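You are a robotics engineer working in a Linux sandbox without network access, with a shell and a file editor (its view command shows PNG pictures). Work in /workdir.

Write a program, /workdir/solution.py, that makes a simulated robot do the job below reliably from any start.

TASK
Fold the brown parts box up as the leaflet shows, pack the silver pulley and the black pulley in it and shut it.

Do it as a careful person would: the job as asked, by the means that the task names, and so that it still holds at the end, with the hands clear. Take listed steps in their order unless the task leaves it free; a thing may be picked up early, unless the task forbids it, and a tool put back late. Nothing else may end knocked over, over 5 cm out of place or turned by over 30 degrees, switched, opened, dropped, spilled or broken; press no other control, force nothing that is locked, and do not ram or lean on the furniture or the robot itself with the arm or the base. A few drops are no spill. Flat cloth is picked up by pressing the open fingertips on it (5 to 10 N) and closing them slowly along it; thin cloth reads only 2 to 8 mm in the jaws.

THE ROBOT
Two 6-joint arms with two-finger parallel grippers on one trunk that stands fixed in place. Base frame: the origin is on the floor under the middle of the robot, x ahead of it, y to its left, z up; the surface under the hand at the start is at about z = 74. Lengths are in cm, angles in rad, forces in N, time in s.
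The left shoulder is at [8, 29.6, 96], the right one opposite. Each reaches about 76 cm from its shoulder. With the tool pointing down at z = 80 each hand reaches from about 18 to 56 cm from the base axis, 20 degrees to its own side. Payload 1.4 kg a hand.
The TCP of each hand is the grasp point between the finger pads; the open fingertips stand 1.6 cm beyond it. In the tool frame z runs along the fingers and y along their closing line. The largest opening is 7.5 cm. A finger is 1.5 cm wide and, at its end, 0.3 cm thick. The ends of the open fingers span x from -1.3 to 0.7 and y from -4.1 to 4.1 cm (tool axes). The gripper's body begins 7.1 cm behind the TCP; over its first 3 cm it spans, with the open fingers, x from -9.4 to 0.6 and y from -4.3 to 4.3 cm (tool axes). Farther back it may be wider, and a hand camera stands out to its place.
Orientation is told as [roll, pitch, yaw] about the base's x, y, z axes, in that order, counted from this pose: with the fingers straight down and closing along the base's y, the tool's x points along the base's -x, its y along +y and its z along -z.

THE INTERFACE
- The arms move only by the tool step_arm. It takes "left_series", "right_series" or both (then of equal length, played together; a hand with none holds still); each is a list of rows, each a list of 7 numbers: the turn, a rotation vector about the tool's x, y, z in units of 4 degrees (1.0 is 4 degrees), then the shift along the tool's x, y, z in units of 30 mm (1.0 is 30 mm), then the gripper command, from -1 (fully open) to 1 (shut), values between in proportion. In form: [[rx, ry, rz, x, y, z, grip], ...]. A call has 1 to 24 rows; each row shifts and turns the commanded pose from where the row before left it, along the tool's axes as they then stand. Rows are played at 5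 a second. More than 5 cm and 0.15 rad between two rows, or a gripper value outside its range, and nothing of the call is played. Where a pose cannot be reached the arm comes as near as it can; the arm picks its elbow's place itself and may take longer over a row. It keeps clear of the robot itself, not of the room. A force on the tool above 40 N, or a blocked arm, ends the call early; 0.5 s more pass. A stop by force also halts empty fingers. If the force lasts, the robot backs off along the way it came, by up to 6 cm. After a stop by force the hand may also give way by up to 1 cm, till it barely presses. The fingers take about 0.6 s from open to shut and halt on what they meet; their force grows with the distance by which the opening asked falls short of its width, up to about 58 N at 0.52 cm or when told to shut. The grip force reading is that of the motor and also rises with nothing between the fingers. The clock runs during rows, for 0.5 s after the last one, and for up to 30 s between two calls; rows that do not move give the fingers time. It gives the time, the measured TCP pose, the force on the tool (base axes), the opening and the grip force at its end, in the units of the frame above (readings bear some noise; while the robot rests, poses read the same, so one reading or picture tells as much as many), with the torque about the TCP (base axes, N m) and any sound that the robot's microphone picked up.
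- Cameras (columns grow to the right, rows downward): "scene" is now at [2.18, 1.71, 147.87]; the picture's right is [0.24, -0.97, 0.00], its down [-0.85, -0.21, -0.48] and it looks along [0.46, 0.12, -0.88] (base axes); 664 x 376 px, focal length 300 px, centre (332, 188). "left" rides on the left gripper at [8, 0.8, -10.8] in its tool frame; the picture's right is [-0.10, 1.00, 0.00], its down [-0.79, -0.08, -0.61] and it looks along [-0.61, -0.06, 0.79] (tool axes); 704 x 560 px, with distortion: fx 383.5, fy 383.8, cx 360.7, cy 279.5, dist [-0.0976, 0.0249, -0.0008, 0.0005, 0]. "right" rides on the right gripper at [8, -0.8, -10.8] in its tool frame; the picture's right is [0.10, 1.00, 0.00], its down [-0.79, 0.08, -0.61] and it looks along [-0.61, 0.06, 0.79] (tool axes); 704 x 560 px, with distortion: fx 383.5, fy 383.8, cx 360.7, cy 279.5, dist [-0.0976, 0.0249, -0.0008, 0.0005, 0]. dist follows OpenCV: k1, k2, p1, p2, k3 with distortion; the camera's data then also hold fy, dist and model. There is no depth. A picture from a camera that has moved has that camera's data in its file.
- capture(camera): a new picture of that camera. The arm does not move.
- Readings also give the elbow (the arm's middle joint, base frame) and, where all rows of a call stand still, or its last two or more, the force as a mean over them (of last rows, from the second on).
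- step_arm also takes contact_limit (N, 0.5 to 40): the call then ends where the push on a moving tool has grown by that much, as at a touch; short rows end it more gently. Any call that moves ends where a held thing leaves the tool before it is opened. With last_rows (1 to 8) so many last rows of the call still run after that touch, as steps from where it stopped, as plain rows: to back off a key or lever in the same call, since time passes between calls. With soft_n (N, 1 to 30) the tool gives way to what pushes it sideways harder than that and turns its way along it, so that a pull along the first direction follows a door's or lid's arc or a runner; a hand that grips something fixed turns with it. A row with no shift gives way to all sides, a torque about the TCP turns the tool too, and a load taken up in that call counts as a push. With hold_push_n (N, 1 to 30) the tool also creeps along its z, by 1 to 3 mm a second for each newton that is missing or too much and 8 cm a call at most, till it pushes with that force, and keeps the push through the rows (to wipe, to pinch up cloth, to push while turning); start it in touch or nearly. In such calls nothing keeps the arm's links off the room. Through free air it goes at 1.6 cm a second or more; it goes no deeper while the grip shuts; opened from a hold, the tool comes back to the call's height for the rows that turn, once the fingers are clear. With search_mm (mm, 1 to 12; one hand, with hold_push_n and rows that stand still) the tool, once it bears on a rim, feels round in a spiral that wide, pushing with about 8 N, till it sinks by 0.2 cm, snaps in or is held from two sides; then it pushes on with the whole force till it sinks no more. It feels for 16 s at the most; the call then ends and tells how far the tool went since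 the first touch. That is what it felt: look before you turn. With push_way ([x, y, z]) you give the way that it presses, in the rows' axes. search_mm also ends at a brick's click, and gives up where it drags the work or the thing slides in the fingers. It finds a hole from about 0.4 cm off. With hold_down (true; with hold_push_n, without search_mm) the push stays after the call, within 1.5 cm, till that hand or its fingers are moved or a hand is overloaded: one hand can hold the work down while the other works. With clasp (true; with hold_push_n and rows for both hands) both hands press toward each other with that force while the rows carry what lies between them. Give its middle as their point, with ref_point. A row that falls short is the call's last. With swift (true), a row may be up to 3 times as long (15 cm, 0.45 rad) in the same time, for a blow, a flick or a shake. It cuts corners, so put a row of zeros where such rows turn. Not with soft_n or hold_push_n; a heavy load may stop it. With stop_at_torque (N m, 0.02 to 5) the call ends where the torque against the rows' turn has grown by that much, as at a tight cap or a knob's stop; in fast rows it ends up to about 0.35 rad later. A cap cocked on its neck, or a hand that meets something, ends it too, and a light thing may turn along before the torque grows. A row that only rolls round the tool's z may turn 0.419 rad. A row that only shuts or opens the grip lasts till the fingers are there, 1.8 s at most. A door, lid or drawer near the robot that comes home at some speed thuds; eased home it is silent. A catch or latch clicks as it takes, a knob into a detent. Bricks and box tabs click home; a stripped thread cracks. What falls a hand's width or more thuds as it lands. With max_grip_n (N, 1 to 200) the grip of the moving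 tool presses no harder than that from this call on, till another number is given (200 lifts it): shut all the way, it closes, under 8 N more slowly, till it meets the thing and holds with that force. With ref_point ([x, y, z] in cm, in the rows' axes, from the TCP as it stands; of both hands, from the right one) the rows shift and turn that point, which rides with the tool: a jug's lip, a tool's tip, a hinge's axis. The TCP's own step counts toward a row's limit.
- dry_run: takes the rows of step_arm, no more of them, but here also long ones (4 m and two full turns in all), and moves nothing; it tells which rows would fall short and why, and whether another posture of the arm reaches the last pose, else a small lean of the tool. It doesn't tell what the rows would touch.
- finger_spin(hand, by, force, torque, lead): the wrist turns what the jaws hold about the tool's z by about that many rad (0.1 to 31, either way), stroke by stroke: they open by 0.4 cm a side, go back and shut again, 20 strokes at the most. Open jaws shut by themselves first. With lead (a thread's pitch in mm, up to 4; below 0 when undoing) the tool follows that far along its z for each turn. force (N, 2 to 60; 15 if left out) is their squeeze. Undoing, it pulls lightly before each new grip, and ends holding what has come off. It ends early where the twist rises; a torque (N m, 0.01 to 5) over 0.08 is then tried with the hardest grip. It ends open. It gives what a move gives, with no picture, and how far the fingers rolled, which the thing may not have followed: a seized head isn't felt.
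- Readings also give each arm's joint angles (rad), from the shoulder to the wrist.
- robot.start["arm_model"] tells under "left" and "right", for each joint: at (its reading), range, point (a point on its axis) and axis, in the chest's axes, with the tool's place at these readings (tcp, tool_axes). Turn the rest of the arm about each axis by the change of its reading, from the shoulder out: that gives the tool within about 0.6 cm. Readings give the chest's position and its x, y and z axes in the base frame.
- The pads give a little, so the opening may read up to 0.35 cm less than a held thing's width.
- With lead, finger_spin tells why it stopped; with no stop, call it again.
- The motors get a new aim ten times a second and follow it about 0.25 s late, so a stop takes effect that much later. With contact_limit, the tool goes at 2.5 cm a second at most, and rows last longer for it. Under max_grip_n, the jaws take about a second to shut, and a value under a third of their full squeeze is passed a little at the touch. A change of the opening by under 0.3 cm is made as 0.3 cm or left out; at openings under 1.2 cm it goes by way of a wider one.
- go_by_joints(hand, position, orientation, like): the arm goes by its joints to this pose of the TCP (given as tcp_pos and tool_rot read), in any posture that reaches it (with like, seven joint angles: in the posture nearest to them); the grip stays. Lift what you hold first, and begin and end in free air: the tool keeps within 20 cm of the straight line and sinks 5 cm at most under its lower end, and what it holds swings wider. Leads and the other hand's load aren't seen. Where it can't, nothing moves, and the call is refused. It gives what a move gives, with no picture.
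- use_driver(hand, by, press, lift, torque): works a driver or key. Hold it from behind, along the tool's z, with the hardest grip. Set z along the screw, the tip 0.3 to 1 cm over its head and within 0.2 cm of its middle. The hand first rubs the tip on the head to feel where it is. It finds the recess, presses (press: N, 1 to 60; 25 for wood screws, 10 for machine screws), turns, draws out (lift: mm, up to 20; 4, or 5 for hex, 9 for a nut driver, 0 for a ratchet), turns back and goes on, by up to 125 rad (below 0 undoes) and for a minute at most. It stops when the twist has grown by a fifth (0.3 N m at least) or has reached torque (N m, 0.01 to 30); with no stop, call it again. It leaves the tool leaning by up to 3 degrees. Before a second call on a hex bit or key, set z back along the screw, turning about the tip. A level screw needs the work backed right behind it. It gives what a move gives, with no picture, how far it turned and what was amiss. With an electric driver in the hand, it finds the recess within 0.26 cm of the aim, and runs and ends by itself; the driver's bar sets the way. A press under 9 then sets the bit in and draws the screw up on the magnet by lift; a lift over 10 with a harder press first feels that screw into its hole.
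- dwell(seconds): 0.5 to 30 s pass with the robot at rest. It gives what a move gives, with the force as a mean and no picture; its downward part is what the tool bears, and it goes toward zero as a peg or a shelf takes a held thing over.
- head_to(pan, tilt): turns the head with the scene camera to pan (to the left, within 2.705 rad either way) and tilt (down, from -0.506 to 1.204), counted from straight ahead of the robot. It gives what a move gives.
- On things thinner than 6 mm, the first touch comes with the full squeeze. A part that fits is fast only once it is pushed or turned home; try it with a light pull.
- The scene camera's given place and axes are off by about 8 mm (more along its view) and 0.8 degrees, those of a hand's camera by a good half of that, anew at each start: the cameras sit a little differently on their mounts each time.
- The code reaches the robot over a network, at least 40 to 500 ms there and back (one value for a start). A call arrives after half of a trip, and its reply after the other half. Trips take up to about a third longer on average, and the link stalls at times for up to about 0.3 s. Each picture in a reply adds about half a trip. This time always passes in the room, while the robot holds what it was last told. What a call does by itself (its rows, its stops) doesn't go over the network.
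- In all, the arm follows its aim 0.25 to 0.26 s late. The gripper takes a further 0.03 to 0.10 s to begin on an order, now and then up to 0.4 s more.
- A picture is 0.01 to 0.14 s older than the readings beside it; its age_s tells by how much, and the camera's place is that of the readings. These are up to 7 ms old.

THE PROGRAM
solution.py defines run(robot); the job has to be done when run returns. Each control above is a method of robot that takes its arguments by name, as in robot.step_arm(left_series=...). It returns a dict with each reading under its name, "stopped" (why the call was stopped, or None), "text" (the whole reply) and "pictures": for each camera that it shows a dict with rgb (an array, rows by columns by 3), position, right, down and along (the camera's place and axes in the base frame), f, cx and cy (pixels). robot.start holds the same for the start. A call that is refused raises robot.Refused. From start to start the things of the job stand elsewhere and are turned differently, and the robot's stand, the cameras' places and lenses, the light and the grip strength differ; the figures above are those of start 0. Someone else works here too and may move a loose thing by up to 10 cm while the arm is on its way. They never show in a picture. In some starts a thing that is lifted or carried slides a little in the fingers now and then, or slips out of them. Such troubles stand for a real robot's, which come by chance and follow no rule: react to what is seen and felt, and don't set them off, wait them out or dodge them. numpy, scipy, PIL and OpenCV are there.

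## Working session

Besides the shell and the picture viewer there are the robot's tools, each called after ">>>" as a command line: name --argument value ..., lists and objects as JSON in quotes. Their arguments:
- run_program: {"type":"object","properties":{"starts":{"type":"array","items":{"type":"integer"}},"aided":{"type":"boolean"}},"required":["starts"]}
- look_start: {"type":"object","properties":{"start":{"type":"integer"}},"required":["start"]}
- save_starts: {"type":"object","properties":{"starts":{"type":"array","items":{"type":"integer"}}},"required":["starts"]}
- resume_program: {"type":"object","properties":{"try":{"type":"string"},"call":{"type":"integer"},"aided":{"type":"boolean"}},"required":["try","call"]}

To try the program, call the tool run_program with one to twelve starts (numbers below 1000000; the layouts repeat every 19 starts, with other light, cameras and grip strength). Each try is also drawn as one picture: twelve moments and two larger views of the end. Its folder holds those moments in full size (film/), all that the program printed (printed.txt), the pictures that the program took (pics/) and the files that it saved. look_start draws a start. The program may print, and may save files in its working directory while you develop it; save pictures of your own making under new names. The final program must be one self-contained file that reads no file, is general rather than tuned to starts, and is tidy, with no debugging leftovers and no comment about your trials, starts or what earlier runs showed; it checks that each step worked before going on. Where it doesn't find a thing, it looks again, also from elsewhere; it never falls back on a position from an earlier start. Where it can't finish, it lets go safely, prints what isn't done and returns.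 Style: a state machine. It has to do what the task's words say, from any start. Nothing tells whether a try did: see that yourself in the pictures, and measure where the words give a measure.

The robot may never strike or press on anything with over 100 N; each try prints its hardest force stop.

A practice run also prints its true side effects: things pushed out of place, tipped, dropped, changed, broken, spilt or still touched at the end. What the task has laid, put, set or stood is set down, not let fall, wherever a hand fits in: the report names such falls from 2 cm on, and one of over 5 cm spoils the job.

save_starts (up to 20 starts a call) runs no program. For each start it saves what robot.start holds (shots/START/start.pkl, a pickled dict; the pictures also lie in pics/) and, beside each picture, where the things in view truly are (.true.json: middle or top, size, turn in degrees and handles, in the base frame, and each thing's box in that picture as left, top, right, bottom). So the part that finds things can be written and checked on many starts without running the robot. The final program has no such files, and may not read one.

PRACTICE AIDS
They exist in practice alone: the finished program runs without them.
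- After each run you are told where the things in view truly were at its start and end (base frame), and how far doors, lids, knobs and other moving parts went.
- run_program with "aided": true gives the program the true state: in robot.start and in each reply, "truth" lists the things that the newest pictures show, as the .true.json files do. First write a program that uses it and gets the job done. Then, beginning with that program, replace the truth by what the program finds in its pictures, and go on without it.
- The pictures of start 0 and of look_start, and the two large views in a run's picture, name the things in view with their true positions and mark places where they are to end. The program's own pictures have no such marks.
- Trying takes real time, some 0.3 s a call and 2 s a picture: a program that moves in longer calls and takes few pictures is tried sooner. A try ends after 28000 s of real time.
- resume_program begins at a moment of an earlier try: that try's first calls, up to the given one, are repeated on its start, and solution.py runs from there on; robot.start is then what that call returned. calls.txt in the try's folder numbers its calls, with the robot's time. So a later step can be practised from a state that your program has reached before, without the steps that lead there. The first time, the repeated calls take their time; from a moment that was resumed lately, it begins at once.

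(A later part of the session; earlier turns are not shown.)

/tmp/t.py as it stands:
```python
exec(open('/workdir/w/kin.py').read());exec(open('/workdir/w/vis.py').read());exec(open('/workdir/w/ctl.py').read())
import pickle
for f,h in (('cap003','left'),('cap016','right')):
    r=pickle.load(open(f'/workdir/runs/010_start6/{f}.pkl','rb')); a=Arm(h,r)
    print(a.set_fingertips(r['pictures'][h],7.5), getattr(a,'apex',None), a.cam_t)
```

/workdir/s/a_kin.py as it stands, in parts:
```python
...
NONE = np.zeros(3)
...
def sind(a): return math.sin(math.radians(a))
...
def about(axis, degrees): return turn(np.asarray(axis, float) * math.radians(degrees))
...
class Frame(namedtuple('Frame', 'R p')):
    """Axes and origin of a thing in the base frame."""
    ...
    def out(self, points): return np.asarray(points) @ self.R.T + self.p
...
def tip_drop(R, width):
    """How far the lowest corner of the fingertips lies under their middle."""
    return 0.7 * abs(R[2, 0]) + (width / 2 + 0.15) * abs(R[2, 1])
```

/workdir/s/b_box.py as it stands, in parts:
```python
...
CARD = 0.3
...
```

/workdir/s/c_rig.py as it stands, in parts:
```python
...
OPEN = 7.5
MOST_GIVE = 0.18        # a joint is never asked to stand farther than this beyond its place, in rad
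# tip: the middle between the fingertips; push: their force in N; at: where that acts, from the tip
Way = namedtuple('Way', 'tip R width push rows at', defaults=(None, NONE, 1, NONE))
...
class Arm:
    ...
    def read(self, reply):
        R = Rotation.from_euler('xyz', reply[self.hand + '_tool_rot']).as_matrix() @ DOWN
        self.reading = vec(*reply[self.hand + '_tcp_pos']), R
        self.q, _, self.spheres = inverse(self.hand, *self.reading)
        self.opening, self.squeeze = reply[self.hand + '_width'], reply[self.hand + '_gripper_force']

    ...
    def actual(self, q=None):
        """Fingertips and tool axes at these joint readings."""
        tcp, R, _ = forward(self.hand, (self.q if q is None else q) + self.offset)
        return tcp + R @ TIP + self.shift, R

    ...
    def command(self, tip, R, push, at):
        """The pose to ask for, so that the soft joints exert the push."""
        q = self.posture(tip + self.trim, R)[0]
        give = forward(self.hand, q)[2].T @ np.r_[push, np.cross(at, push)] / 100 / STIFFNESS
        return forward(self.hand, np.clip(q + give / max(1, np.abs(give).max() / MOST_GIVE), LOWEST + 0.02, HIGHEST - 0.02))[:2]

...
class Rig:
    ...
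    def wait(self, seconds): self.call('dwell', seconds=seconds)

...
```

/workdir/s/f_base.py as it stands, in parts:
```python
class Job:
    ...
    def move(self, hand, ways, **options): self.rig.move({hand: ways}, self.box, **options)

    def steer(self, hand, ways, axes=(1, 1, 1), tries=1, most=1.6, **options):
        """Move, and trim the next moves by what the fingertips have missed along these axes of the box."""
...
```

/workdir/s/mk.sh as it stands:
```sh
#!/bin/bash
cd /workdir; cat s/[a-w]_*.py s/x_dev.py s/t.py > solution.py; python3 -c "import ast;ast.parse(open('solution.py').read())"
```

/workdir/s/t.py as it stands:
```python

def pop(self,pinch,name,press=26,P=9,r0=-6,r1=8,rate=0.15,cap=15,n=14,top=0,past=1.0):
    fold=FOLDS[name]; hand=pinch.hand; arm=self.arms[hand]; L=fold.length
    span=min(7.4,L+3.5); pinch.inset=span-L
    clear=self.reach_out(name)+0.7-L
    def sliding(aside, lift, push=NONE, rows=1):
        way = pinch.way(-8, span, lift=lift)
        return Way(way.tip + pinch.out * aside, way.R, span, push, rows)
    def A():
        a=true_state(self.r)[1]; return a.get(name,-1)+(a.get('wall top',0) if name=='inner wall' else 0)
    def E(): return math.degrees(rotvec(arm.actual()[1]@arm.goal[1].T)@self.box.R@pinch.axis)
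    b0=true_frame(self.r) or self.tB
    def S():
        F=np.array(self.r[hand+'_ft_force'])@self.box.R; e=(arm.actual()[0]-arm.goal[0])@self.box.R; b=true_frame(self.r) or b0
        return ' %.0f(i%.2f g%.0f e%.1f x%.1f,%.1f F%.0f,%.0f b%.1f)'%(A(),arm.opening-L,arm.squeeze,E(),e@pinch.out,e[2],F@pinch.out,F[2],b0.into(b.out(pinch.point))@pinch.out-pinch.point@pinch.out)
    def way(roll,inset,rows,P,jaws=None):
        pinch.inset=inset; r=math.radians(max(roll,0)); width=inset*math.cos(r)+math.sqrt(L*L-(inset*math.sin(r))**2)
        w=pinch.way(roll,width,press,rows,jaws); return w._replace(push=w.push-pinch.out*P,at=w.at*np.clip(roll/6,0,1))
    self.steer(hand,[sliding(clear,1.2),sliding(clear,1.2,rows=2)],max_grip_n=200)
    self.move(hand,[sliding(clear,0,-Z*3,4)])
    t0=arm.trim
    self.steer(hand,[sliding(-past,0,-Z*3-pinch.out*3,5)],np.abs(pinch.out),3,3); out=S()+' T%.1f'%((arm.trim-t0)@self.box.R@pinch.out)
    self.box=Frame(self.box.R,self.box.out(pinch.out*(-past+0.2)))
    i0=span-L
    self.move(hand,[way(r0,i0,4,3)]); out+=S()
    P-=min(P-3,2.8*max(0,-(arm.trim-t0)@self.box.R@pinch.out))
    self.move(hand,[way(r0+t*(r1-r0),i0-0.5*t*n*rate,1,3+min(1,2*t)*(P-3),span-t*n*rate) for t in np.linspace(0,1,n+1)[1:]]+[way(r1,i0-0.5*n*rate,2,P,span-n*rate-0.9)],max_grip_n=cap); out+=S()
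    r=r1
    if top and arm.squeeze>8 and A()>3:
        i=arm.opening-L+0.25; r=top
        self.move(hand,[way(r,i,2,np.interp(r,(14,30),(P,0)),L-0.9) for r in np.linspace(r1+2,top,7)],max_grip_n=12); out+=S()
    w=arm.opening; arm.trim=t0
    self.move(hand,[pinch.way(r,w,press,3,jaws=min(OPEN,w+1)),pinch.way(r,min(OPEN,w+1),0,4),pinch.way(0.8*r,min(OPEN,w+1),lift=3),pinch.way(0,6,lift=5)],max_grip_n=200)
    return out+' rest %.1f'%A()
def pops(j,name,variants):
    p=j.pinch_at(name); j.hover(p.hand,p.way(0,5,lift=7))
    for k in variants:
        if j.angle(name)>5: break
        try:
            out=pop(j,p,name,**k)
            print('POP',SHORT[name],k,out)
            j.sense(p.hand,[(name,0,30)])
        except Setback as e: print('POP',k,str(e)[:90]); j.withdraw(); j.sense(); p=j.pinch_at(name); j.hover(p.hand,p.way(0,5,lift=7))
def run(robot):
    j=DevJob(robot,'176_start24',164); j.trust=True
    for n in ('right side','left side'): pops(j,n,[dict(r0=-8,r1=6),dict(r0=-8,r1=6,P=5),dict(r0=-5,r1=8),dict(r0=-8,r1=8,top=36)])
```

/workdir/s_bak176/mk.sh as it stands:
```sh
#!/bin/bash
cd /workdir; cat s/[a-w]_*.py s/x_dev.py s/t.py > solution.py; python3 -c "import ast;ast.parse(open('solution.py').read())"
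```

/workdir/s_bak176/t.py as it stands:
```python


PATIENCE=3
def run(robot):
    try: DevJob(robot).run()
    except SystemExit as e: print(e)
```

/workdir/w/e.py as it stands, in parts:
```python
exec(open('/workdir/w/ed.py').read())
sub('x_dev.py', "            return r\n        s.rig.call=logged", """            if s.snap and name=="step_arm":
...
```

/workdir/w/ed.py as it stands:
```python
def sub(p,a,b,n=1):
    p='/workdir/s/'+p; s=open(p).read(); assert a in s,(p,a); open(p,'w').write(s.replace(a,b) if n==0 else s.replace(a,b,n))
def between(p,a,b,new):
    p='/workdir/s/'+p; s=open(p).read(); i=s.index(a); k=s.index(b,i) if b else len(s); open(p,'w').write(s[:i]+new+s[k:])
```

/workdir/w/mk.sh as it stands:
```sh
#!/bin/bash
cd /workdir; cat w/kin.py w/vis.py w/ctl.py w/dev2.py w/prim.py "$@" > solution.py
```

```bash
cd /workdir; python3 - <<'EOF'
s=open('s/t.py').read()
a=s.index("    self.steer(hand,[sliding(clear,1.2)"); b=s.index("    r=r1\n")
s=s[:a]+"""    def toe(beyond,lift=0.0,push=NONE,rows=1):
        Q=about(pinch.axis,-14)
        return Way(pinch.point+pinch.out*(L+beyond)+Z*(lift-CARD)+Q@(Z*tip_drop(pinch.R,0)-pinch.out*span/2),Q@pinch.R,span,push,rows,Q@pinch.out*span/2)
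    self.steer(hand,[toe(clear,1.2),toe(clear,1.2,rows=2)],max_grip_n=200)
    self.move(hand,[toe(clear,0,-Z*3,4)]); out=S()
    draw=3
    for _ in range(4):
        self.move(hand,[toe(-past,0,-Z*3-pinch.out*draw,5)])
        miss=(arm.actual()[0]-arm.goal[0])@self.box.R@pinch.out
        if miss<0.5: break
        draw+=min(3,2.5*miss)
    out+=S()+' D%.1f'%draw
    self.box=Frame(self.box.R,self.box.out(pinch.out*(miss-past+0.2)))
    i0=span-L; d0=min(draw,6)
    self.move(hand,[way(r0,i0,5,d0)]); out+=S()
    self.move(hand,[way(r0+t*(r1-r0),i0-0.4*t*n*rate,1,d0+min(1,2*t)*(P-d0),span-t*n*rate) for t in np.linspace(0,1,n+1)[1:]]+[way(r1,i0-0.4*n*rate,2,P,span-n*rate-0.9)],max_grip_n=cap); out+=S()
"""+s[b:]
s=s.replace("    w=arm.opening; arm.trim=t0\n","    w=arm.opening\n").replace("r0=-6,r1=8,rate=0.15,cap=15,n=14,top=0","r0=-7,r1=11,rate=0.13,cap=15,n=17,top=36")
s=s[:s.index("    for n in ('right side'")]+"""    for n in ('right side','left side','inner wall','right wing','left wing','flap'): pops(j,n,[dict(),dict(r0=-11,r1=8),dict(r0=-3,r1=14)])
"""
open('s/t.py','w').write(s)
EOF
sh s/mk.sh
```

```text
(no output)
```

>>> resume_program --try "176_start24" --call 164 --aided true

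```text
start 24: the program ran to its end; ended at 944 s after 170 calls; force stops 2, the hardest at 45 N; side effects: none; picture: runs/183_start24/film.png
truly, at the start (base frame, cm): brown parts box middle [40.6, 9.6, 74.1], turned -15.0 degrees; silver pulley middle [52.7, -13.5, 75.3], turned 71.0 degrees; brown parts box inside top [40.6, 9.7, 74.3], turned -15.0 degrees; black pulley middle [32.7, -10.7, 75.3], turned -24.0 degrees; brown parts box left side middle [29.9, 12.5, 74.1], turned to 0.0 degrees (shut 90.0, open 0.0); brown parts box left back ear middle [32.6, 22.2, 74.1], turned to 0.0 degrees (shut 90.0, open 0.0); brown parts box back wall middle [43.3, 19.3, 74.1], turned to -0.0 degrees (shut 90.0, open 0.0); brown parts box left lid wing middle [36.1, 31.5, 74.1], turned to 0.0 degrees (shut 90.0, open 0.0); brown parts box lid middle [45.8, 28.6, 74.1], turned to 0.0 degrees (shut 90.0, open 0.0); brown parts box left front ear middle [27.2, 2.6, 74.1], turned to 0.0 degrees (shut 90.0, open 0.0); brown parts box front wall middle [37.9, -0.2, 74.1], turned to -0.0 degrees (shut 90.0, open 0.0); brown parts box right side middle [51.3, 6.6, 74.1], turned to 0.0 degrees (shut 90.0, open 0.0); brown parts box right back ear middle [54.0, 16.3, 74.1], turned to 0.0 degrees (shut 90.0, open 0.0); brown parts box wall top middle [37.3, -2.4, 74.1], turned to 0.0 degrees (shut 90.0, open 0.0); brown parts box inner wall middle [36.7, -4.6, 74.1], turned to 0.0 degrees (shut 90.0, open 0.0); brown parts box right lid wing middle [55.7, 26.1, 74.1], turned to 0.0 degrees (shut 90.0, open 0.0)
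truly, at the end (base frame, cm): brown parts box middle [41.9, 10.8, 74.2], turned -1.0 degrees; silver pulley middle [29.4, -24.0, 75.3], turned 71.0 degrees; brown parts box inside top [41.9, 11.0, 74.3], turned -1.0 degrees; black pulley middle [41.1, -23.9, 75.3], turned -24.0 degrees; brown parts box lid flap middle [42.6, 39.7, 74.4], turned to 9.7 degrees (shut 90.0, open 0.0); brown parts box lid middle [42.4, 30.5, 74.1], turned to 0.0 degrees (shut 90.0, open 0.0); brown parts box left lid wing middle [32.2, 31.0, 74.2], turned to 0.1 degrees (shut 90.0, open 0.0); brown parts box right lid wing middle [52.5, 30.6, 74.2], turned to 0.1 degrees (shut 90.0, open 0.0); brown parts box back wall middle [42.1, 20.9, 74.2], turned to 0.0 degrees (shut 90.0, open 0.0); brown parts box left back ear middle [31.1, 21.1, 74.2], turned to 0.4 degrees (shut 90.0, open 0.0); brown parts box right back ear middle [53.1, 20.6, 74.7], turned to 0.0 degrees (shut 90.0, open 0.0); brown parts box left side middle [30.8, 11.1, 74.2], turned to 0.0 degrees (shut 90.0, open 0.0); brown parts box right side middle [52.9, 10.6, 74.7], turned to 17.4 degrees (shut 90.0, open 0.0); brown parts box front wall middle [41.7, 0.7, 74.2], turned to -0.2 degrees (shut 90.0, open 0.0); brown parts box left front ear middle [30.6, 0.8, 74.2], turned to 0.1 degrees (shut 90.0, open 0.0); brown parts box wall top middle [41.6, -1.6, 74.2], turned to 10.7 degrees (shut 90.0, open 0.0)
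truly, parts that move: brown parts box left side turns from 90 (shut) to 0 (open) degrees: 0 at the start, 0 to 11.4 on the way, 0 at the end; brown parts box left back ear turns from 90 (shut) to 0 (open) degrees: 0 at the start, 0 to 0.4 on the way, 0.4 at the end; brown parts box back wall turns from 90 (shut) to 0 (open) degrees: -0 at the start, -0.2 to 0.1 on the way, 0 at the end; brown parts box left lid wing turns from 90 (shut) to 0 (open) degrees: 0 at the start, 0 to 0.1 on the way, 0.1 at the end; brown parts box lid turns from 90 (shut) to 0 (open) degrees: 0 at the start, -0.1 to 0.1 on the way, 0 at the end; brown parts box left front ear turns from 90 (shut) to 0 (open) degrees: 0 at the start, 0 to 0.1 on the way, 0.1 at the end; brown parts box front wall turns from 90 (shut) to 0 (open) degrees: -0 at the start, -0.2 to 0.1 on the way, -0.2 at the end; brown parts box right side turns from 90 (shut) to 0 (open) degrees: 0 at the start, 0 to 17.4 on the way, 17.4 at the end
```

```bash
cd /workdir; cat $(ls -d runs/* | tail -1)/log.txt | grep -v "  see\|worth\|drag" | cut -c1-290
```

```text
164 pinch right side left [9.15 4.   0.3 ] 0.0 
POP RS {}  0(i3.48 g0 e10.1 x2.7,-0.5 F-2,5 b0.0) 0(i3.50 g0 e4.0 x0.0,0.9 F2,5 b-2.1) D3.0 0(i3.43 g0 e-3.1 x-3.1,0.5 F-2,28 b-3.7) 17(i2.52 g10 e-4.8 x-3.7,-0.6 F7,27 b-3.9) 4(i-0.96 g0 e-4.6 x-3.7,-1.1 F-10,29 b-3.5) rest 4.0
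POP RS {'r0': -11, 'r1': 8}  4(i3.50 g0 e-0.3 x-0.4,0.2 F-6,4 b-0.0) 4(i3.52 g1 e1.4 x0.3,0.2 F2,5 b-0.3) D3.0 4(i3.45 g0 e0.5 x-0.2,0.8 F1,30 b-0.3) 15(i2.18 g12 e-4.2 x-2.1,-0.5 F7,27 b-2.0) 17(i-0.44 g0 e-3.1 x-1.6,-0.9 F-6,27 b-1.9) rest 17.4
185 pinch left side left [-9.15  2.    0.3 ] 0.0 
POP LS {}  0(i3.52 g0 e1.1 x0.6,-0.4 F1,-1 b-0.0) 0(i3.52 g0 e-4.3 x-1.9,0.6 F1,1 b-2.8) D3.0 0(i3.50 g0 e0.8 x0.2,0.2 F3,33 b-2.8) 11(i2.00 g12 e-6.6 x-3.0,-0.4 F6,16 b-5.9) 0(i-1.05 g0 e-7.9 x-3.3,-0.9 F-3,22 b-5.7) rest 0.0
   NOTE 203 stopped in row 8 (left hand): the force on the tool passed its limit at 41 N (the readings are from after the stop); the commanded pose is now the measured one
POP {'r0': -11, 'r1': 8} the move was cut short (stopped in row 8 (left hand): the force on the tool passed its lim
207 relocate the left side 0.09 (array([40.,  8.]), 0.0) 0.14 
221 pinch left side left [-9.15  4.    0.3 ] 12.0 
POP LS {'r0': -3, 'r1': 14}  0(i3.50 g0 e0.5 x0.5,-0.1 F2,9 b0.0) 0(i3.52 g0 e-9.2 x-4.4,1.7 F-0,1 b-1.7) D6.0 0(i3.53 g1 e0.0 x-0.1,0.1 F5,23 b-1.7) 0(i0.30 g0 e-4.6 x-2.1,-0.7 F5,19 b-2.2) rest 0.0
233 pinch inner wall left [  1.1  -12.73   0.3 ] -12.0 
POP IW {}  -0(i3.51 g0 e-0.0 x-0.6,0.1 F-4,5 b-0.0) -0(i3.53 g1 e-2.0 x-0.4,0.2 F3,3 b-1.1) D4.5 -0(i3.50 g0 e-0.5 x-0.3,-0.3 F0,27 b-1.1) 19(i2.77 g16 e-3.4 x-0.8,-0.8 F7,27 b-1.2) 2(i-0.82 g0 e-2.7 x-0.6,-1.4 F-6,25 b-0.8) rest 1.6
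POP IW {'r0': -11, 'r1': 8}  2(i3.44 g0 e-0.1 x-0.4,0.1 F0,4 b0.0) 2(i3.46 g0 e-0.9 x0.4,0.1 F3,5 b-0.2) D3.0 2(i3.41 g0 e-0.0 x-0.1,0.3 F-2,28 b-0.2) 14(i2.41 g16 e-3.8 x-0.6,-0.8 F8,26 b-0.3) 46(i0.50 g4 e-0.3 x1.0,-0.9 F1,23 b-0.4) rest 9.8
255 pinch right wing left [ 8.68 23.3   0.3 ] 0.0 
POP RW {}  0(i3.46 g0 e-0.6 x-1.6,0.6 F-8,0 b0.0) 0(i3.46 g0 e-3.4 x-2.7,0.7 F-4,3 b-1.6) D3.0 0(i3.45 g0 e0.8 x-0.9,0.4 F1,24 b-1.6) 0(i0.40 g0 e-6.5 x-4.2,-0.6 F4,17 b-3.3) rest 0.1
POP RW {'r0': -11, 'r1': 8}  0(i3.48 g0 e-0.7 x-0.7,0.2 F-5,2 b0.0) 0(i3.50 g1 e-0.1 x-0.5,0.1 F2,3 b-1.2) D3.0 0(i3.44 g0 e-0.0 x-0.3,0.4 F-1,28 b-1.2) 14(i2.39 g16 e-4.0 x-2.2,-0.4 F7,24 b-2.8) 0(i-0.77 g0 e-4.2 x-2.3,-0.9 F-8,25 b-2.6) rest 0.1
POP RW {'r0': -3, 'r1': 14}  0(i3.46 g0 e-0.0 x-0.2,0.2 F-1,3 b0.0) 0(i3.50 g1 e0.6 x0.2,0.2 F1,4 b-0.5) D3.0 0(i3.46 g0 e-0.9 x-0.4,-0.2 F1,26 b-0.5) 0(i0.41 g0 e-4.8 x-2.3,-0.6 F3,22 b-0.5) rest 0.1
284 pinch left wing left [-8.68 18.3   0.3 ] 0.0 
   force 295 left [-8.  1. 37.] [  7.   1. -26.]
POP LW {}  0(i3.50 g0 e0.5 x0.3,0.1 F0,9 b0.0) 0(i3.57 g3 e3.2 x1.7,-0.1 F12,16 b0.0) D15.0 0(i3.52 g1 e1.1 x0.3,0.3 F8,37 b0.0) 0(i0.33 g0 e-7.2 x-3.5,-0.5 F4,12 b-2.3) rest 0.1
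   NOTE 306 stopped in row 8 (left hand): the force on the tool passed its limit at 45 N (the readings are from after the stop); the commanded pose is now the measured one
POP {'r0': -11, 'r1': 8} the move was cut short (stopped in row 8 (left hand): the force on the tool passed its lim
310 pinch left wing left [-8.68 23.3   0.3 ] 0.0 
POP LW {'r0': -3, 'r1': 14}  0(i3.48 g0 e0.6 x0.4,-0.0 F3,7 b0.0) 0(i3.48 g0 e-10.3 x-5.2,2.1 F0,-0 b-2.0) D6.0 0(i3.52 g2 e-0.1 x-0.1,0.2 F6,29 b-2.0) 0(i0.33 g0 e-5.4 x-2.6,-0.5 F2,11 b-3.1) rest 0.1
322 pinch flap left [-3.   27.34  0.3 ] 0.0 
POP FL {}  0(i3.48 g0 e0.3 x0.1,0.1 F-1,3 b0.0) 0(i3.50 g1 e-0.1 x0.2,0.1 F5,3 b-0.5) D3.0 0(i3.44 g0 e1.5 x0.0,0.2 F-0,27 b-0.6) 24(i2.90 g11 e-2.5 x-0.6,-0.2 F7,26 b-0.6) 10(i-0.86 g0 e-2.7 x-0.6,-0.8 F-7,25 b-0.3) rest 9.7
```

```bash
cd /workdir; python3 - <<'EOF'
s=open('s/t.py').read()
a=s.index("    def toe("); b=s.index("def pops(")
s=s[:a]+"""    def toe(beyond,lift=0.0,push=NONE,rows=1):
        Q=about(pinch.axis,r0)
        return Way(pinch.point+pinch.out*(L+beyond)+Z*(lift-CARD)+Q@(Z*tip_drop(pinch.R,0)-pinch.out*span/2),Q@pinch.R,span,push,rows,Q@pinch.out*span/2)
    def rock(roll,width,jaws,draw,rows=1):
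        Q=about(pinch.axis,roll); rise=max(0,roll-5)
        return Way(pinch.point+pinch.out*(L-width/2)+Z*(width/2*sind(rise)-CARD/2)+Q@Z*tip_drop(pinch.R,0),Q@pinch.R,jaws,-Z*press-pinch.out*draw,rows,Q@pinch.out*-width/2*min(1,rise/6))
    self.steer(hand,[toe(gap,1.2),toe(gap,1.2,rows=2)],(1,1,1),2,max_grip_n=200)
    self.move(hand,[toe(gap,0,-Z*3,4),toe(0,0,-Z*3-pinch.out*2,4)]); out=S()
    self.move(hand,[rock(r0,span,span,4,4)]); out+=S()
    self.move(hand,[rock(r0+t*(r1-r0),span-0.4*t*n*rate,span-t*n*rate,4+min(1,2*t)*(P-4)) for t in np.linspace(0,1,n+1)[1:]]+[rock(r1,span-0.4*n*rate,L+0.3,P,2)],max_grip_n=cap); out+=S()
    r=r1; w=arm.opening
    if arm.squeeze>7:
        arm.trim=arm.trim+Z*np.clip(arm.actual()[0][2]-arm.goal[0][2],-0.6,0)*-1*0
        r=top
        self.move(hand,[rock(r,w,L+0.3,P) for r in np.linspace(r1+2,top,8)]); out+=S()
        self.rig.wait(8); out+=S()
    w=arm.opening; e=(arm.actual()[0]-arm.goal[0])@self.box.R@pinch.out
    self.box=Frame(self.box.R,self.box.out(pinch.out*e)); pinch.inset=w-L; w=min(OPEN,w+1.2)
    self.move(hand,[pinch.way(r,w,press/2,4),pinch.way(r,w,0,4),pinch.way(0.8*r,w,lift=3),pinch.way(0,6,lift=7)],max_grip_n=200)
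    return out+' rest %.1f'%A()
"""+s[b:]
s=s.replace("P=9,r0=-7,r1=11,rate=0.13,cap=15,n=17,top=36,past=1.0","P=8,r0=-11,r1=9,rate=0.125,cap=15,n=20,top=24,gap=0.5")
s=s[:s.index("    for n in ('right side'")]+"""    for n in ('left side','right side','inner wall','left wing','right wing','flap'): pops(j,n,[dict(),dict(r0=-14,r1=9),dict(P=10,gap=0.7)])
"""
open('s/t.py','w').write(s)
EOF
sh s/mk.sh
```

```text
(no output)
```

>>> resume_program --try "176_start24" --call 164 --aided true

```text
start 24: the program ran to its end; ended at 1033 s after 191 calls; force stops 1, the hardest at 42 N; side effects: none; picture: runs/184_start24/film.png
truly, at the start (base frame, cm): brown parts box middle [40.6, 9.6, 74.1], turned -15.0 degrees; silver pulley middle [52.7, -13.5, 75.3], turned 71.0 degrees; brown parts box inside top [40.6, 9.7, 74.3], turned -15.0 degrees; black pulley middle [32.7, -10.7, 75.3], turned -24.0 degrees; brown parts box left side middle [29.9, 12.5, 74.1], turned to 0.0 degrees (shut 90.0, open 0.0); brown parts box left back ear middle [32.6, 22.2, 74.1], turned to 0.0 degrees (shut 90.0, open 0.0); brown parts box back wall middle [43.3, 19.3, 74.1], turned to -0.0 degrees (shut 90.0, open 0.0); brown parts box left lid wing middle [36.1, 31.5, 74.1], turned to 0.0 degrees (shut 90.0, open 0.0); brown parts box lid middle [45.8, 28.6, 74.1], turned to 0.0 degrees (shut 90.0, open 0.0); brown parts box left front ear middle [27.2, 2.6, 74.1], turned to 0.0 degrees (shut 90.0, open 0.0); brown parts box front wall middle [37.9, -0.2, 74.1], turned to -0.0 degrees (shut 90.0, open 0.0); brown parts box right side middle [51.3, 6.6, 74.1], turned to 0.0 degrees (shut 90.0, open 0.0); brown parts box right back ear middle [54.0,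 16.3, 74.1], turned to 0.0 degrees (shut 90.0, open 0.0); brown parts box wall top middle [37.3, -2.4, 74.1], turned to 0.0 degrees (shut 90.0, open 0.0); brown parts box inner wall middle [36.7, -4.6, 74.1], turned to 0.0 degrees (shut 90.0, open 0.0); brown parts box right lid wing middle [55.7, 26.1, 74.1], turned to 0.0 degrees (shut 90.0, open 0.0)
truly, at the end (base frame, cm): brown parts box middle [39.0, 11.6, 74.2], turned -8.0 degrees; silver pulley middle [29.4, -24.0, 75.3], turned 71.0 degrees; brown parts box inside top [39.0, 11.8, 74.3], turned -8.0 degrees; black pulley middle [41.1, -23.9, 75.3], turned -24.0 degrees; brown parts box lid flap middle [42.8, 40.3, 74.2], turned to 3.2 degrees (shut 90.0, open 0.0); brown parts box lid middle [41.6, 31.2, 74.1], turned to 0.0 degrees (shut 90.0, open 0.0); brown parts box left lid wing middle [31.5, 32.8, 74.2], turned to 0.8 degrees (shut 90.0, open 0.0); brown parts box right lid wing middle [51.7, 30.1, 74.2], turned to 0.2 degrees (shut 90.0, open 0.0); brown parts box back wall middle [40.3, 21.7, 74.2], turned to -0.0 degrees (shut 90.0, open 0.0); brown parts box left back ear middle [29.3, 23.1, 74.2], turned to 0.1 degrees (shut 90.0, open 0.0); brown parts box right back ear middle [51.3, 20.1, 74.3], turned to 0.0 degrees (shut 90.0, open 0.0); brown parts box left side middle [27.9, 13.1, 74.2], turned to 0.0 degrees (shut 90.0, open 0.0); brown parts box right side middle [50.0, 10.2, 74.3], turned to 5.7 degrees (shut 90.0, open 0.0); brown parts box front wall middle [37.6, 1.6, 74.2], turned to -0.0 degrees (shut 90.0, open 0.0); brown parts box left front ear middle [26.6, 3.0, 74.2], turned to 0.0 degrees (shut 90.0, open 0.0); brown parts box wall top middle [37.3, -0.7, 74.2], turned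 to 0.6 degrees (shut 90.0, open 0.0)
truly, parts that move: brown parts box left side turns from 90 (shut) to 0 (open) degrees: 0 at the start, 0 to 6.3 on the way, 0 at the end; brown parts box left back ear turns from 90 (shut) to 0 (open) degrees: 0 at the start, 0 to 0.1 on the way, 0.1 at the end; brown parts box back wall turns from 90 (shut) to 0 (open) degrees: -0 at the start, -0.1 to -0 on the way, -0 at the end; brown parts box left lid wing turns from 90 (shut) to 0 (open) degrees: 0 at the start, 0 to 4.7 on the way, 0.8 at the end; brown parts box lid turns from 90 (shut) to 0 (open) degrees: 0 at the start, 0 to 0.1 on the way, 0 at the end; brown parts box left front ear turns from 90 (shut) to 0 (open) degrees: 0 at the start, 0 to 0.1 on the way, 0 at the end; brown parts box front wall turns from 90 (shut) to 0 (open) degrees: -0 at the start, -0.1 to 0.1 on the way, -0 at the end; brown parts box right side turns from 90 (shut) to 0 (open) degrees: 0 at the start, 0 to 17.7 on the way, 5.7 at the end
```

```bash
cd /workdir; cat $(ls -d runs/* | tail -1)/log.txt | grep -v "  see\|worth\|drag" | cut -c1-290
```

```text
164 pinch left side left [-9.15 -2.    0.3 ] 12.0 
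   force 171 left [-3.  4. 34.] [  4.  -1. -26.]
POP LS {}  0(i3.46 g0 e0.9 x0.8,-0.0 F4,11 b0.0) 0(i3.44 g0 e2.3 x1.1,0.0 F3,34 b0.0) 6(i1.44 g13 e-6.5 x-2.5,-0.2 F7,20 b-2.8) 0(i0.40 g0 e-8.0 x-3.3,-0.2 F4,16 b-2.8) 0(i0.40 g0 e-8.0 x-3.3,-0.2 F3,15 b-2.8) rest 0.0
   force 181 left [-4.  6. 35.] [  4.  -1. -26.]
POP LS {'r0': -14, 'r1': 9}  0(i3.52 g1 e1.8 x0.7,-0.1 F4,11 b0.0) 0(i3.46 g0 e3.7 x1.2,0.1 F5,35 b0.0) 6(i1.31 g11 e-6.5 x-2.9,-0.2 F6,18 b-3.4) 0(i0.30 g0 e-8.1 x-3.8,-0.3 F5,16 b-3.4) 0(i0.32 g0 e-8.1 x-3.8,-0.3 F3,14 b-3.4) rest 0.0
POP LS {'P': 10, 'gap': 0.7}  0(i3.52 g1 e2.0 x1.0,-0.1 F6,8 b0.0) 0(i3.49 g0 e3.3 x1.2,-0.0 F3,30 b0.0) 2(i1.16 g10 e-9.0 x-4.3,-0.3 F5,16 b-4.9) 0(i0.46 g0 e-10.5 x-4.9,-0.3 F3,14 b-4.8) 0(i0.46 g0 e-10.4 x-4.9,-0.3 F2,13 b-4.8) rest 0.0
197 relocate the right side -inf (array([40.,  8.]), 0.0) 0.19 
219 pinch right side left [9.15 4.   0.3 ] 0.0 
   NOTE 223 left hand out of reach, approached as far as the arm can: row 3 (row 3: joint 4 at its end (1 is at the shoulder); short by 0.5 cm and 0.0 rad)
POP {} the move was cut short (out of reach)
227 pinch right side left [9.15 4.   0.3 ] 0.0 
POP RS {'r0': -14, 'r1': 9}  0(i3.50 g1 e1.5 x-0.7,0.1 F6,3 b-0.4) 0(i3.43 g0 e0.3 x-1.5,0.5 F-4,26 b-1.4) 18(i2.05 g10 e-2.3 x-2.4,-0.2 F8,27 b-1.6) 6(i0.53 g0 e-3.6 x-3.1,-0.3 F1,19 b-1.6) 6(i0.16 g0 e-3.8 x-3.2,-0.3 F2,18 b-1.6) rest 5.7
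240 pinch inner wall left [  1.1  -12.73   0.3 ] 0.0 
POP IW {}  -0(i3.49 g0 e1.0 x0.7,0.1 F4,3 b0.0) -0(i3.45 g0 e1.6 x0.9,0.1 F1,24 b0.0) 0(i0.45 g0 e-3.4 x-1.0,-0.2 F5,22 b-0.2) rest 0.3
POP IW {'r0': -14, 'r1': 9}  0(i3.50 g0 e4.3 x1.8,-0.1 F3,5 b0.0) 0(i3.46 g0 e4.9 x1.8,0.1 F2,24 b0.0) 0(i0.34 g0 e-3.6 x-1.4,-0.2 F4,21 b-1.4) rest 0.4
POP IW {'P': 10, 'gap': 0.7}  0(i3.53 g1 e0.4 x0.4,0.0 F5,4 b-0.0) 0(i3.48 g0 e1.5 x0.4,0.0 F2,27 b-0.0) 10(i1.75 g14 e-4.5 x-1.6,-0.2 F7,21 b-1.2) 1(i0.36 g0 e-5.5 x-2.4,-0.3 F1,18 b-1.2) 1(i0.36 g0 e-5.5 x-2.4,-0.3 F1,19 b-1.2) rest 0.9
269 pinch left wing left [-8.68 18.3   0.3 ] 0.0 
POP LW {}  0(i3.56 g0 e-2.3 x-1.0,0.4 F1,1 b-1.1) 0(i3.52 g0 e-1.3 x-0.7,0.5 F2,27 b-1.1) 1(i0.33 g0 e-6.2 x-2.8,-0.0 F4,12 b-3.2) rest 1.0
   NOTE 284 stopped in row 8 (left hand): the force on the tool passed its limit at 42 N (the readings are from after the stop); the commanded pose is now the measured one
POP {'r0': -14, 'r1': 9} the move was cut short (stopped in row 8 (left hand): the force on the tool passed its lim
288 pinch left wing left [-8.68 18.3   0.3 ] 0.0 
   force 295 left [-3. -2. 35.] [  4.  -0. -26.]
POP LW {'P': 10, 'gap': 0.7}  1(i3.46 g2 e1.3 x0.7,-0.1 F3,6 b0.0) 1(i3.43 g0 e3.3 x1.2,0.0 F3,35 b0.0) 5(i0.38 g4 e-7.6 x-3.9,-0.0 F2,10 b-4.9) rest 0.9
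299 pinch right wing left [ 8.68 18.3   0.3 ] 0.0 
POP RW {}  0(i3.52 g0 e0.8 x-1.2,0.5 F-5,4 b-0.5) -0(i3.45 g0 e0.3 x-1.6,0.5 F-4,27 b-0.7) 0(i0.44 g0 e-2.8 x-2.8,-0.1 F6,22 b-0.8) rest 0.1
POP RW {'r0': -14, 'r1': 9}  0(i3.56 g2 e9.3 x2.6,0.6 F7,4 b-0.0) 0(i3.48 g0 e2.9 x-0.3,0.2 F2,24 b-0.0) 0(i0.21 g0 e-4.9 x-3.8,-0.2 F4,20 b-2.1) rest 0.1
POP RW {'P': 10, 'gap': 0.7}  0(i3.52 g1 e1.3 x0.5,0.1 F6,5 b0.0) 0(i3.45 g0 e1.3 x0.4,0.1 F-3,28 b0.0) 0(i0.23 g0 e-5.3 x-2.7,-0.2 F5,19 b-1.3) rest 0.1
326 pinch flap left [-3.   27.34  0.3 ] 0.0 
POP FL {}  0(i3.56 g0 e0.2 x0.3,0.1 F1,3 b-0.0) 0(i3.50 g0 e2.2 x0.5,0.2 F1,28 b-0.0) 1(i0.39 g0 e-2.5 x-1.1,-0.1 F6,27 b-0.1) rest 0.8
POP FL {'r0': -14, 'r1': 9}  1(i3.52 g0 e0.3 x0.4,0.1 F2,4 b-0.0) 1(i3.46 g0 e2.6 x0.7,0.4 F-0,29 b-0.0) 1(i0.25 g0 e-2.3 x-0.8,-0.1 F6,29 b-0.0) rest 0.8
POP FL {'P': 10, 'gap': 0.7}  1(i3.48 g1 e0.3 x0.3,0.1 F4,3 b-0.0) 1(i3.42 g0 e2.2 x0.5,0.2 F-0,28 b-0.0) 15(i2.09 g10 e-4.1 x-1.5,0.0 F8,23 b-1.1) 3(i0.25 g0 e-5.5 x-2.4,-0.2 F1,18 b-1.0) 3(i0.25 g0 e-5.4 x-2.4,-0.2 F1,19 b-1.0) rest 3.2
```

```bash
cd /workdir; python3 - <<'EOF'
exec(open('/workdir/w/ed.py').read())
sub('c_rig.py',"q + give / max(1, np.abs(give).max() / MOST_GIVE)","q + np.clip(give, -MOST_GIVE, MOST_GIVE)")
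sub('c_rig.py',"MOST_GIVE = 0.18 ","MOST_GIVE = 0.19 ")
s=open('s/t.py').read()
a=s.index("    def toe("); b=s.index("def pops(")
s=s[:a]+"""    def toe(beyond,lift=0.0,push=NONE,rows=1):
        Q=about(pinch.axis,r0)
        return Way(pinch.point+pinch.out*(L+beyond)+Z*(lift-CARD)+Q@(Z*tip_drop(pinch.R,0)-pinch.out*span/2),Q@pinch.R,span,push,rows,Q@pinch.out*span/2)
    def rock(roll,closed,draw,rows=1):
        width=span-min(closed,0.8+0.4*closed); pinch.inset=width-L
        w=pinch.way(roll,width,0,rows,span-closed)
        return w._replace(tip=w.tip+Z*max(0,-CARD-width*sind(roll)),push=-Z*press-pinch.out*draw,at=w.at*np.clip(roll/6,0,1))
    self.steer(hand,[toe(gap,1.2),toe(gap,1.2,rows=2)],(1,1,1),2,max_grip_n=200)
    self.move(hand,[toe(gap,0,-Z*5,4)]); out=S()
    for draw,ease in ((6,5),(8,3),(9,0),(10,-3)):
        self.move(hand,[toe(gap,0,-Z*ease-pinch.out*draw,5)])
        pushed=(arm.goal[0]-arm.actual()[0])@self.box.R@pinch.out-gap
        if pushed>0.7: break
    out+=S()+' D%d'%draw
    self.box=Frame(self.box.R,self.box.out(pinch.out*(0.2-pushed)))
    self.move(hand,[toe(0,0,-Z*press-pinch.out*4,4)]); out+=S()
    rolls=np.r_[np.linspace(r0+3,r1,4)[:-1],np.arange(r1,r1+12),np.linspace(r1+13,top,9)]
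    self.move(hand,[rock(r,rate*max(0,i-2),min(P,4+i*0.5)) for i,r in enumerate(rolls)],max_grip_n=cap); out+=S()
    r=top
    if arm.squeeze>5: self.rig.wait(6); out+=S()
    w=arm.opening; e=(arm.actual()[0]-arm.goal[0])@self.box.R@pinch.out
    self.box=Frame(self.box.R,self.box.out(pinch.out*e)); pinch.inset=w-L; w=min(OPEN,w+1.2)
    self.move(hand,[pinch.way(r,w,press/2,4),pinch.way(r,w,0,4),pinch.way(0.8*r,w,lift=3),pinch.way(0,6,lift=7)],max_grip_n=200)
    return out+' rest %.1f'%A()
"""+s[b:]
s=s.replace("P=8,r0=-11,r1=9,rate=0.125,cap=15,n=20,top=24,gap=0.5","P=8,r0=-11,r1=-5,rate=0.12,cap=14,top=27,gap=0.6").replace("press=26","press=25")
s=s[:s.index("    for n in ('left side'")]+"""    for n in ('right side','left side','inner wall','left wing','right wing','flap'): pops(j,n,[dict(),dict(r1=-7),dict(P=10,r1=-4)])
"""
open('s/t.py','w').write(s)
EOF
sh s/mk.sh
```

```text
(no output)
```

>>> resume_program --try "176_start24" --call 164 --aided true

```text
start 24: the program ran to its end; ended at 944 s after 196 calls; force stops 1, the hardest at 46 N; side effects: none; picture: runs/185_start24/film.png
truly, at the start (base frame, cm): brown parts box middle [40.6, 9.6, 74.1], turned -15.0 degrees; silver pulley middle [52.7, -13.5, 75.3], turned 71.0 degrees; brown parts box inside top [40.6, 9.7, 74.3], turned -15.0 degrees; black pulley middle [32.7, -10.7, 75.3], turned -24.0 degrees; brown parts box left side middle [29.9, 12.5, 74.1], turned to 0.0 degrees (shut 90.0, open 0.0); brown parts box left back ear middle [32.6, 22.2, 74.1], turned to 0.0 degrees (shut 90.0, open 0.0); brown parts box back wall middle [43.3, 19.3, 74.1], turned to -0.0 degrees (shut 90.0, open 0.0); brown parts box left lid wing middle [36.1, 31.5, 74.1],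 turned to 0.0 degrees (shut 90.0, open 0.0); brown parts box lid middle [45.8, 28.6, 74.1], turned to 0.0 degrees (shut 90.0, open 0.0); brown parts box left front ear middle [27.2, 2.6, 74.1], turned to 0.0 degrees (shut 90.0, open 0.0); brown parts box front wall middle [37.9, -0.2, 74.1], turned to -0.0 degrees (shut 90.0, open 0.0); brown parts box right side middle [51.3, 6.6, 74.1], turned to 0.0 degrees (shut 90.0, open 0.0); brown parts box right back ear middle [54.0, 16.3, 74.1], turned to 0.0 degrees (shut 90.0, open 0.0); brown parts box wall top middle [37.3, -2.4, 74.1], turned to 0.0 degrees (shut 90.0, open 0.0); brown parts box inner wall middle [36.7, -4.6, 74.1], turned to 0.0 degrees (shut 90.0, open 0.0); brown parts box right lid wing middle [55.7, 26.1, 74.1], turned to 0.0 degrees (shut 90.0, open 0.0)
truly, at the end (base frame, cm): brown parts box middle [39.2, 8.2, 74.2], turned -9.0 degrees; silver pulley middle [29.4, -24.0, 75.3], turned 71.0 degrees; brown parts box inside top [39.3, 8.4, 74.3], turned -9.0 degrees; black pulley middle [41.1, -23.9, 75.3], turned -24.0 degrees; brown parts box lid flap middle [43.5, 36.8, 74.4], turned to 9.6 degrees (shut 90.0, open 0.0); brown parts box lid middle [42.2, 27.7, 74.1], turned to 0.0 degrees (shut 90.0, open 0.0); brown parts box left lid wing middle [32.2, 29.5, 74.2], turned to 0.1 degrees (shut 90.0, open 0.0); brown parts box right lid wing middle [52.3, 26.5, 74.2], turned to 0.2 degrees (shut 90.0, open 0.0); brown parts box back wall middle [40.7, 18.2, 74.2], turned to -0.0 degrees (shut 90.0, open 0.0); brown parts box left back ear middle [29.8, 19.8, 74.3], turned to 0.9 degrees (shut 90.0, open 0.0); brown parts box right back ear middle [51.7, 16.5, 74.3], turned to 0.1 degrees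 (shut 90.0, open 0.0); brown parts box left side middle [28.2, 9.9, 74.2], turned to 2.8 degrees (shut 90.0, open 0.0); brown parts box right side middle [50.2, 6.6, 74.3], turned to 5.7 degrees (shut 90.0, open 0.0); brown parts box front wall middle [37.7, -1.8, 74.2], turned to -0.0 degrees (shut 90.0, open 0.0); brown parts box left front ear middle [26.7, -0.2, 74.2], turned to 0.1 degrees (shut 90.0, open 0.0); brown parts box wall top middle [37.4, -4.0, 74.2], turned to 10.9 degrees (shut 90.0, open 0.0)
truly, parts that move: brown parts box left side turns from 90 (shut) to 0 (open) degrees: 0 at the start, 0 to 3.2 on the way, 2.8 at the end; brown parts box left back ear turns from 90 (shut) to 0 (open) degrees: 0 at the start, 0 to 0.9 on the way, 0.9 at the end; brown parts box back wall turns from 90 (shut) to 0 (open) degrees: -0 at the start, -0.1 to 0.2 on the way, -0 at the end; brown parts box left lid wing turns from 90 (shut) to 0 (open) degrees: 0 at the start, 0 to 0.1 on the way, 0.1 at the end; brown parts box lid turns from 90 (shut) to 0 (open) degrees: 0 at the start, -0.1 to 0.1 on the way, 0 at the end; brown parts box left front ear turns from 90 (shut) to 0 (open) degrees: 0 at the start, 0 to 0.1 on the way, 0.1 at the end; brown parts box front wall turns from 90 (shut) to 0 (open) degrees: -0 at the start, -0.1 to 0.1 on the way, -0 at the end; brown parts box right side turns from 90 (shut) to 0 (open) degrees: 0 at the start, 0 to 5.7 on the way, 5.7 at the end
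```

```bash
cd /workdir; cat $(ls -d runs/* | tail -1)/log.txt | grep -v "  see\|worth\|drag" | cut -c1-290
```

```text
164 pinch right side left [9.15 4.   0.3 ] 0.0 
POP RS {}  0(i3.45 g0 e0.7 x-0.6,0.1 F3,4 b0.0) 0(i3.46 g1 e0.8 x-0.7,0.1 F0,3 b0.0) D10 0(i3.45 g0 e0.3 x-0.7,-0.4 F4,23 b0.0) 1(i0.99 g0 e-5.4 x-3.6,-1.2 F-2,34 b-1.2) rest 0.6
   force 188 left [-2.  0. 36.] [ -8.   1. -25.]
POP RS {'r1': -7}  1(i3.43 g0 e-0.7 x-0.2,0.1 F-8,6 b0.0) 0(i3.45 g0 e-3.3 x-1.6,0.3 F-7,4 b-0.7) D10 0(i3.41 g0 e-1.5 x-0.6,-0.2 F4,24 b-0.8) 6(i0.96 g0 e-4.9 x-2.7,-1.1 F-2,36 b-1.4) rest 5.7
191 pinch left side left [-9.15  4.    0.3 ] 0.0 
POP LS {}  0(i3.46 g0 e1.1 x0.5,-0.6 F-1,-1 b0.0) 0(i3.53 g5 e0.1 x-0.2,-0.3 F9,-6 b0.0) D10 0(i3.49 g2 e-0.2 x0.2,-1.1 F2,9 b0.0) 3(i0.93 g0 e-6.9 x-3.5,-0.4 F2,18 b-2.1) rest 3.0
POP LS {'r1': -7}  3(i3.52 g0 e0.8 x0.6,0.1 F1,7 b0.0) 3(i3.52 g0 e-9.5 x-4.8,1.9 F0,1 b-2.6) D6 0(i3.52 g0 e-1.5 x-0.4,0.5 F6,28 b-2.6) 3(i0.85 g0 e-5.4 x-2.7,-0.2 F5,20 b-3.9) rest 2.6
POP LS {'P': 10, 'r1': -4}  3(i3.46 g0 e0.8 x0.4,-0.0 F2,13 b0.0) 3(i3.48 g0 e-9.0 x-4.7,1.3 F-3,-1 b-3.5) D6 0(i3.46 g0 e-1.6 x-0.7,0.3 F7,28 b-3.5) 3(i1.12 g0 e-6.7 x-3.4,-0.4 F4,19 b-5.0) rest 2.7
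225 pinch inner wall left [ -2.2  -12.73   0.3 ] -12.0 
POP IW {}  -0(i3.45 g0 e-0.4 x-0.5,0.2 F-0,8 b0.0) -0(i3.49 g1 e-5.5 x-3.2,0.5 F2,5 b-2.0) D8 -0(i3.46 g0 e-1.5 x-0.2,-0.3 F5,26 b-2.0) 2(i1.04 g0 e-5.3 x-3.0,-1.3 F0,28 b-3.6) rest 1.6
POP IW {'r1': -7}  2(i3.49 g0 e-0.5 x-0.2,0.1 F4,5 b-0.0) 2(i3.51 g1 e-3.4 x-1.6,0.2 F4,4 b-0.5) D6 2(i3.49 g0 e-1.7 x-0.5,-0.3 F5,23 b-0.5) 43(i1.67 g8 e-2.4 x-1.6,-0.7 F5,22 b-1.1) 40(i1.17 g7 e-1.4 x-1.2,-0.8 F7,21 b-1.1) rest 10.2
248 relocate the left wing -inf (array([40.,  8.]), 0.0) 0.18 
270 pinch left wing left [-8.68 22.05  0.3 ] 0.0 
POP LW {}  0(i3.46 g0 e0.8 x0.6,-0.0 F1,9 b-0.0) 0(i3.46 g0 e-13.3 x-6.4,2.5 F-0,-1 b-1.2) D8 0(i3.46 g0 e-2.1 x-0.7,0.4 F6,27 b-1.2) 0(i0.82 g0 e-4.4 x-2.1,-0.3 F2,18 b-1.3) rest 0.1
POP LW {'r1': -7}  0(i3.49 g0 e1.1 x0.4,-0.1 F1,9 b0.0) 0(i3.50 g0 e-9.6 x-4.9,1.6 F1,0 b-1.4) D6 0(i3.49 g0 e-1.2 x-0.6,0.3 F6,25 b-1.4) 0(i0.84 g0 e-2.9 x-1.9,-0.3 F2,18 b-1.6) rest 0.1
POP LW {'P': 10, 'r1': -4}  0(i3.49 g0 e1.2 x0.5,-0.0 F2,10 b0.0) 0(i3.49 g0 e-13.7 x-7.1,2.7 F-1,-1 b-1.9) D8 0(i3.49 g0 e-0.9 x-0.5,0.3 F7,28 b-1.9) 0(i1.12 g0 e-4.4 x-2.5,-0.3 F4,17 b-2.9) rest 0.1
300 pinch right wing left [ 8.68 18.3   0.3 ] 0.0 
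   NOTE 312 stopped in row 24 (left hand): the arm was blocked (hand on something outside); the commanded pose is now the measured one
POP {} the move was cut short (stopped in row 24 (left hand): the arm was blocked (hand on someth
316 pinch right wing left [ 8.68 23.3   0.3 ] 0.0 
   force 328 left [-5. -4. 35.] [ -8.   2. -25.]
POP RW {'r1': -7}  0(i3.52 g0 e0.2 x-0.2,0.1 F5,6 b0.0) 0(i3.52 g0 e-1.2 x-1.1,0.3 F-0,-0 b-0.4) D10 0(i3.49 g0 e-1.3 x-0.8,-0.3 F4,25 b-0.3) 0(i0.92 g0 e-4.3 x-3.1,-1.2 F-4,35 b-0.9) rest 0.1
   NOTE 340 stopped in row 24 (left hand): the force on the tool passed its limit at 46 N (the readings are from after the stop); the commanded pose is now the measured one
POP {'P': 10, 'r1': -4} the move was cut short (stopped in row 24 (left hand): the force on the tool passed its li
344 pinch right wing left [ 8.68 23.3   0.3 ] 0.0 
347 pinch flap left [-3.   27.34  0.3 ] 0.0 
POP FL {}  0(i3.54 g0 e0.3 x0.1,-0.1 F0,5 b0.0) 0(i3.55 g0 e-6.2 x-3.2,0.4 F3,4 b-2.3) D8 0(i3.52 g0 e-0.6 x-0.3,-0.2 F4,26 b-2.3) 10(i0.97 g0 e-2.8 x-2.0,-0.4 F-0,27 b-2.3) rest 9.6
```

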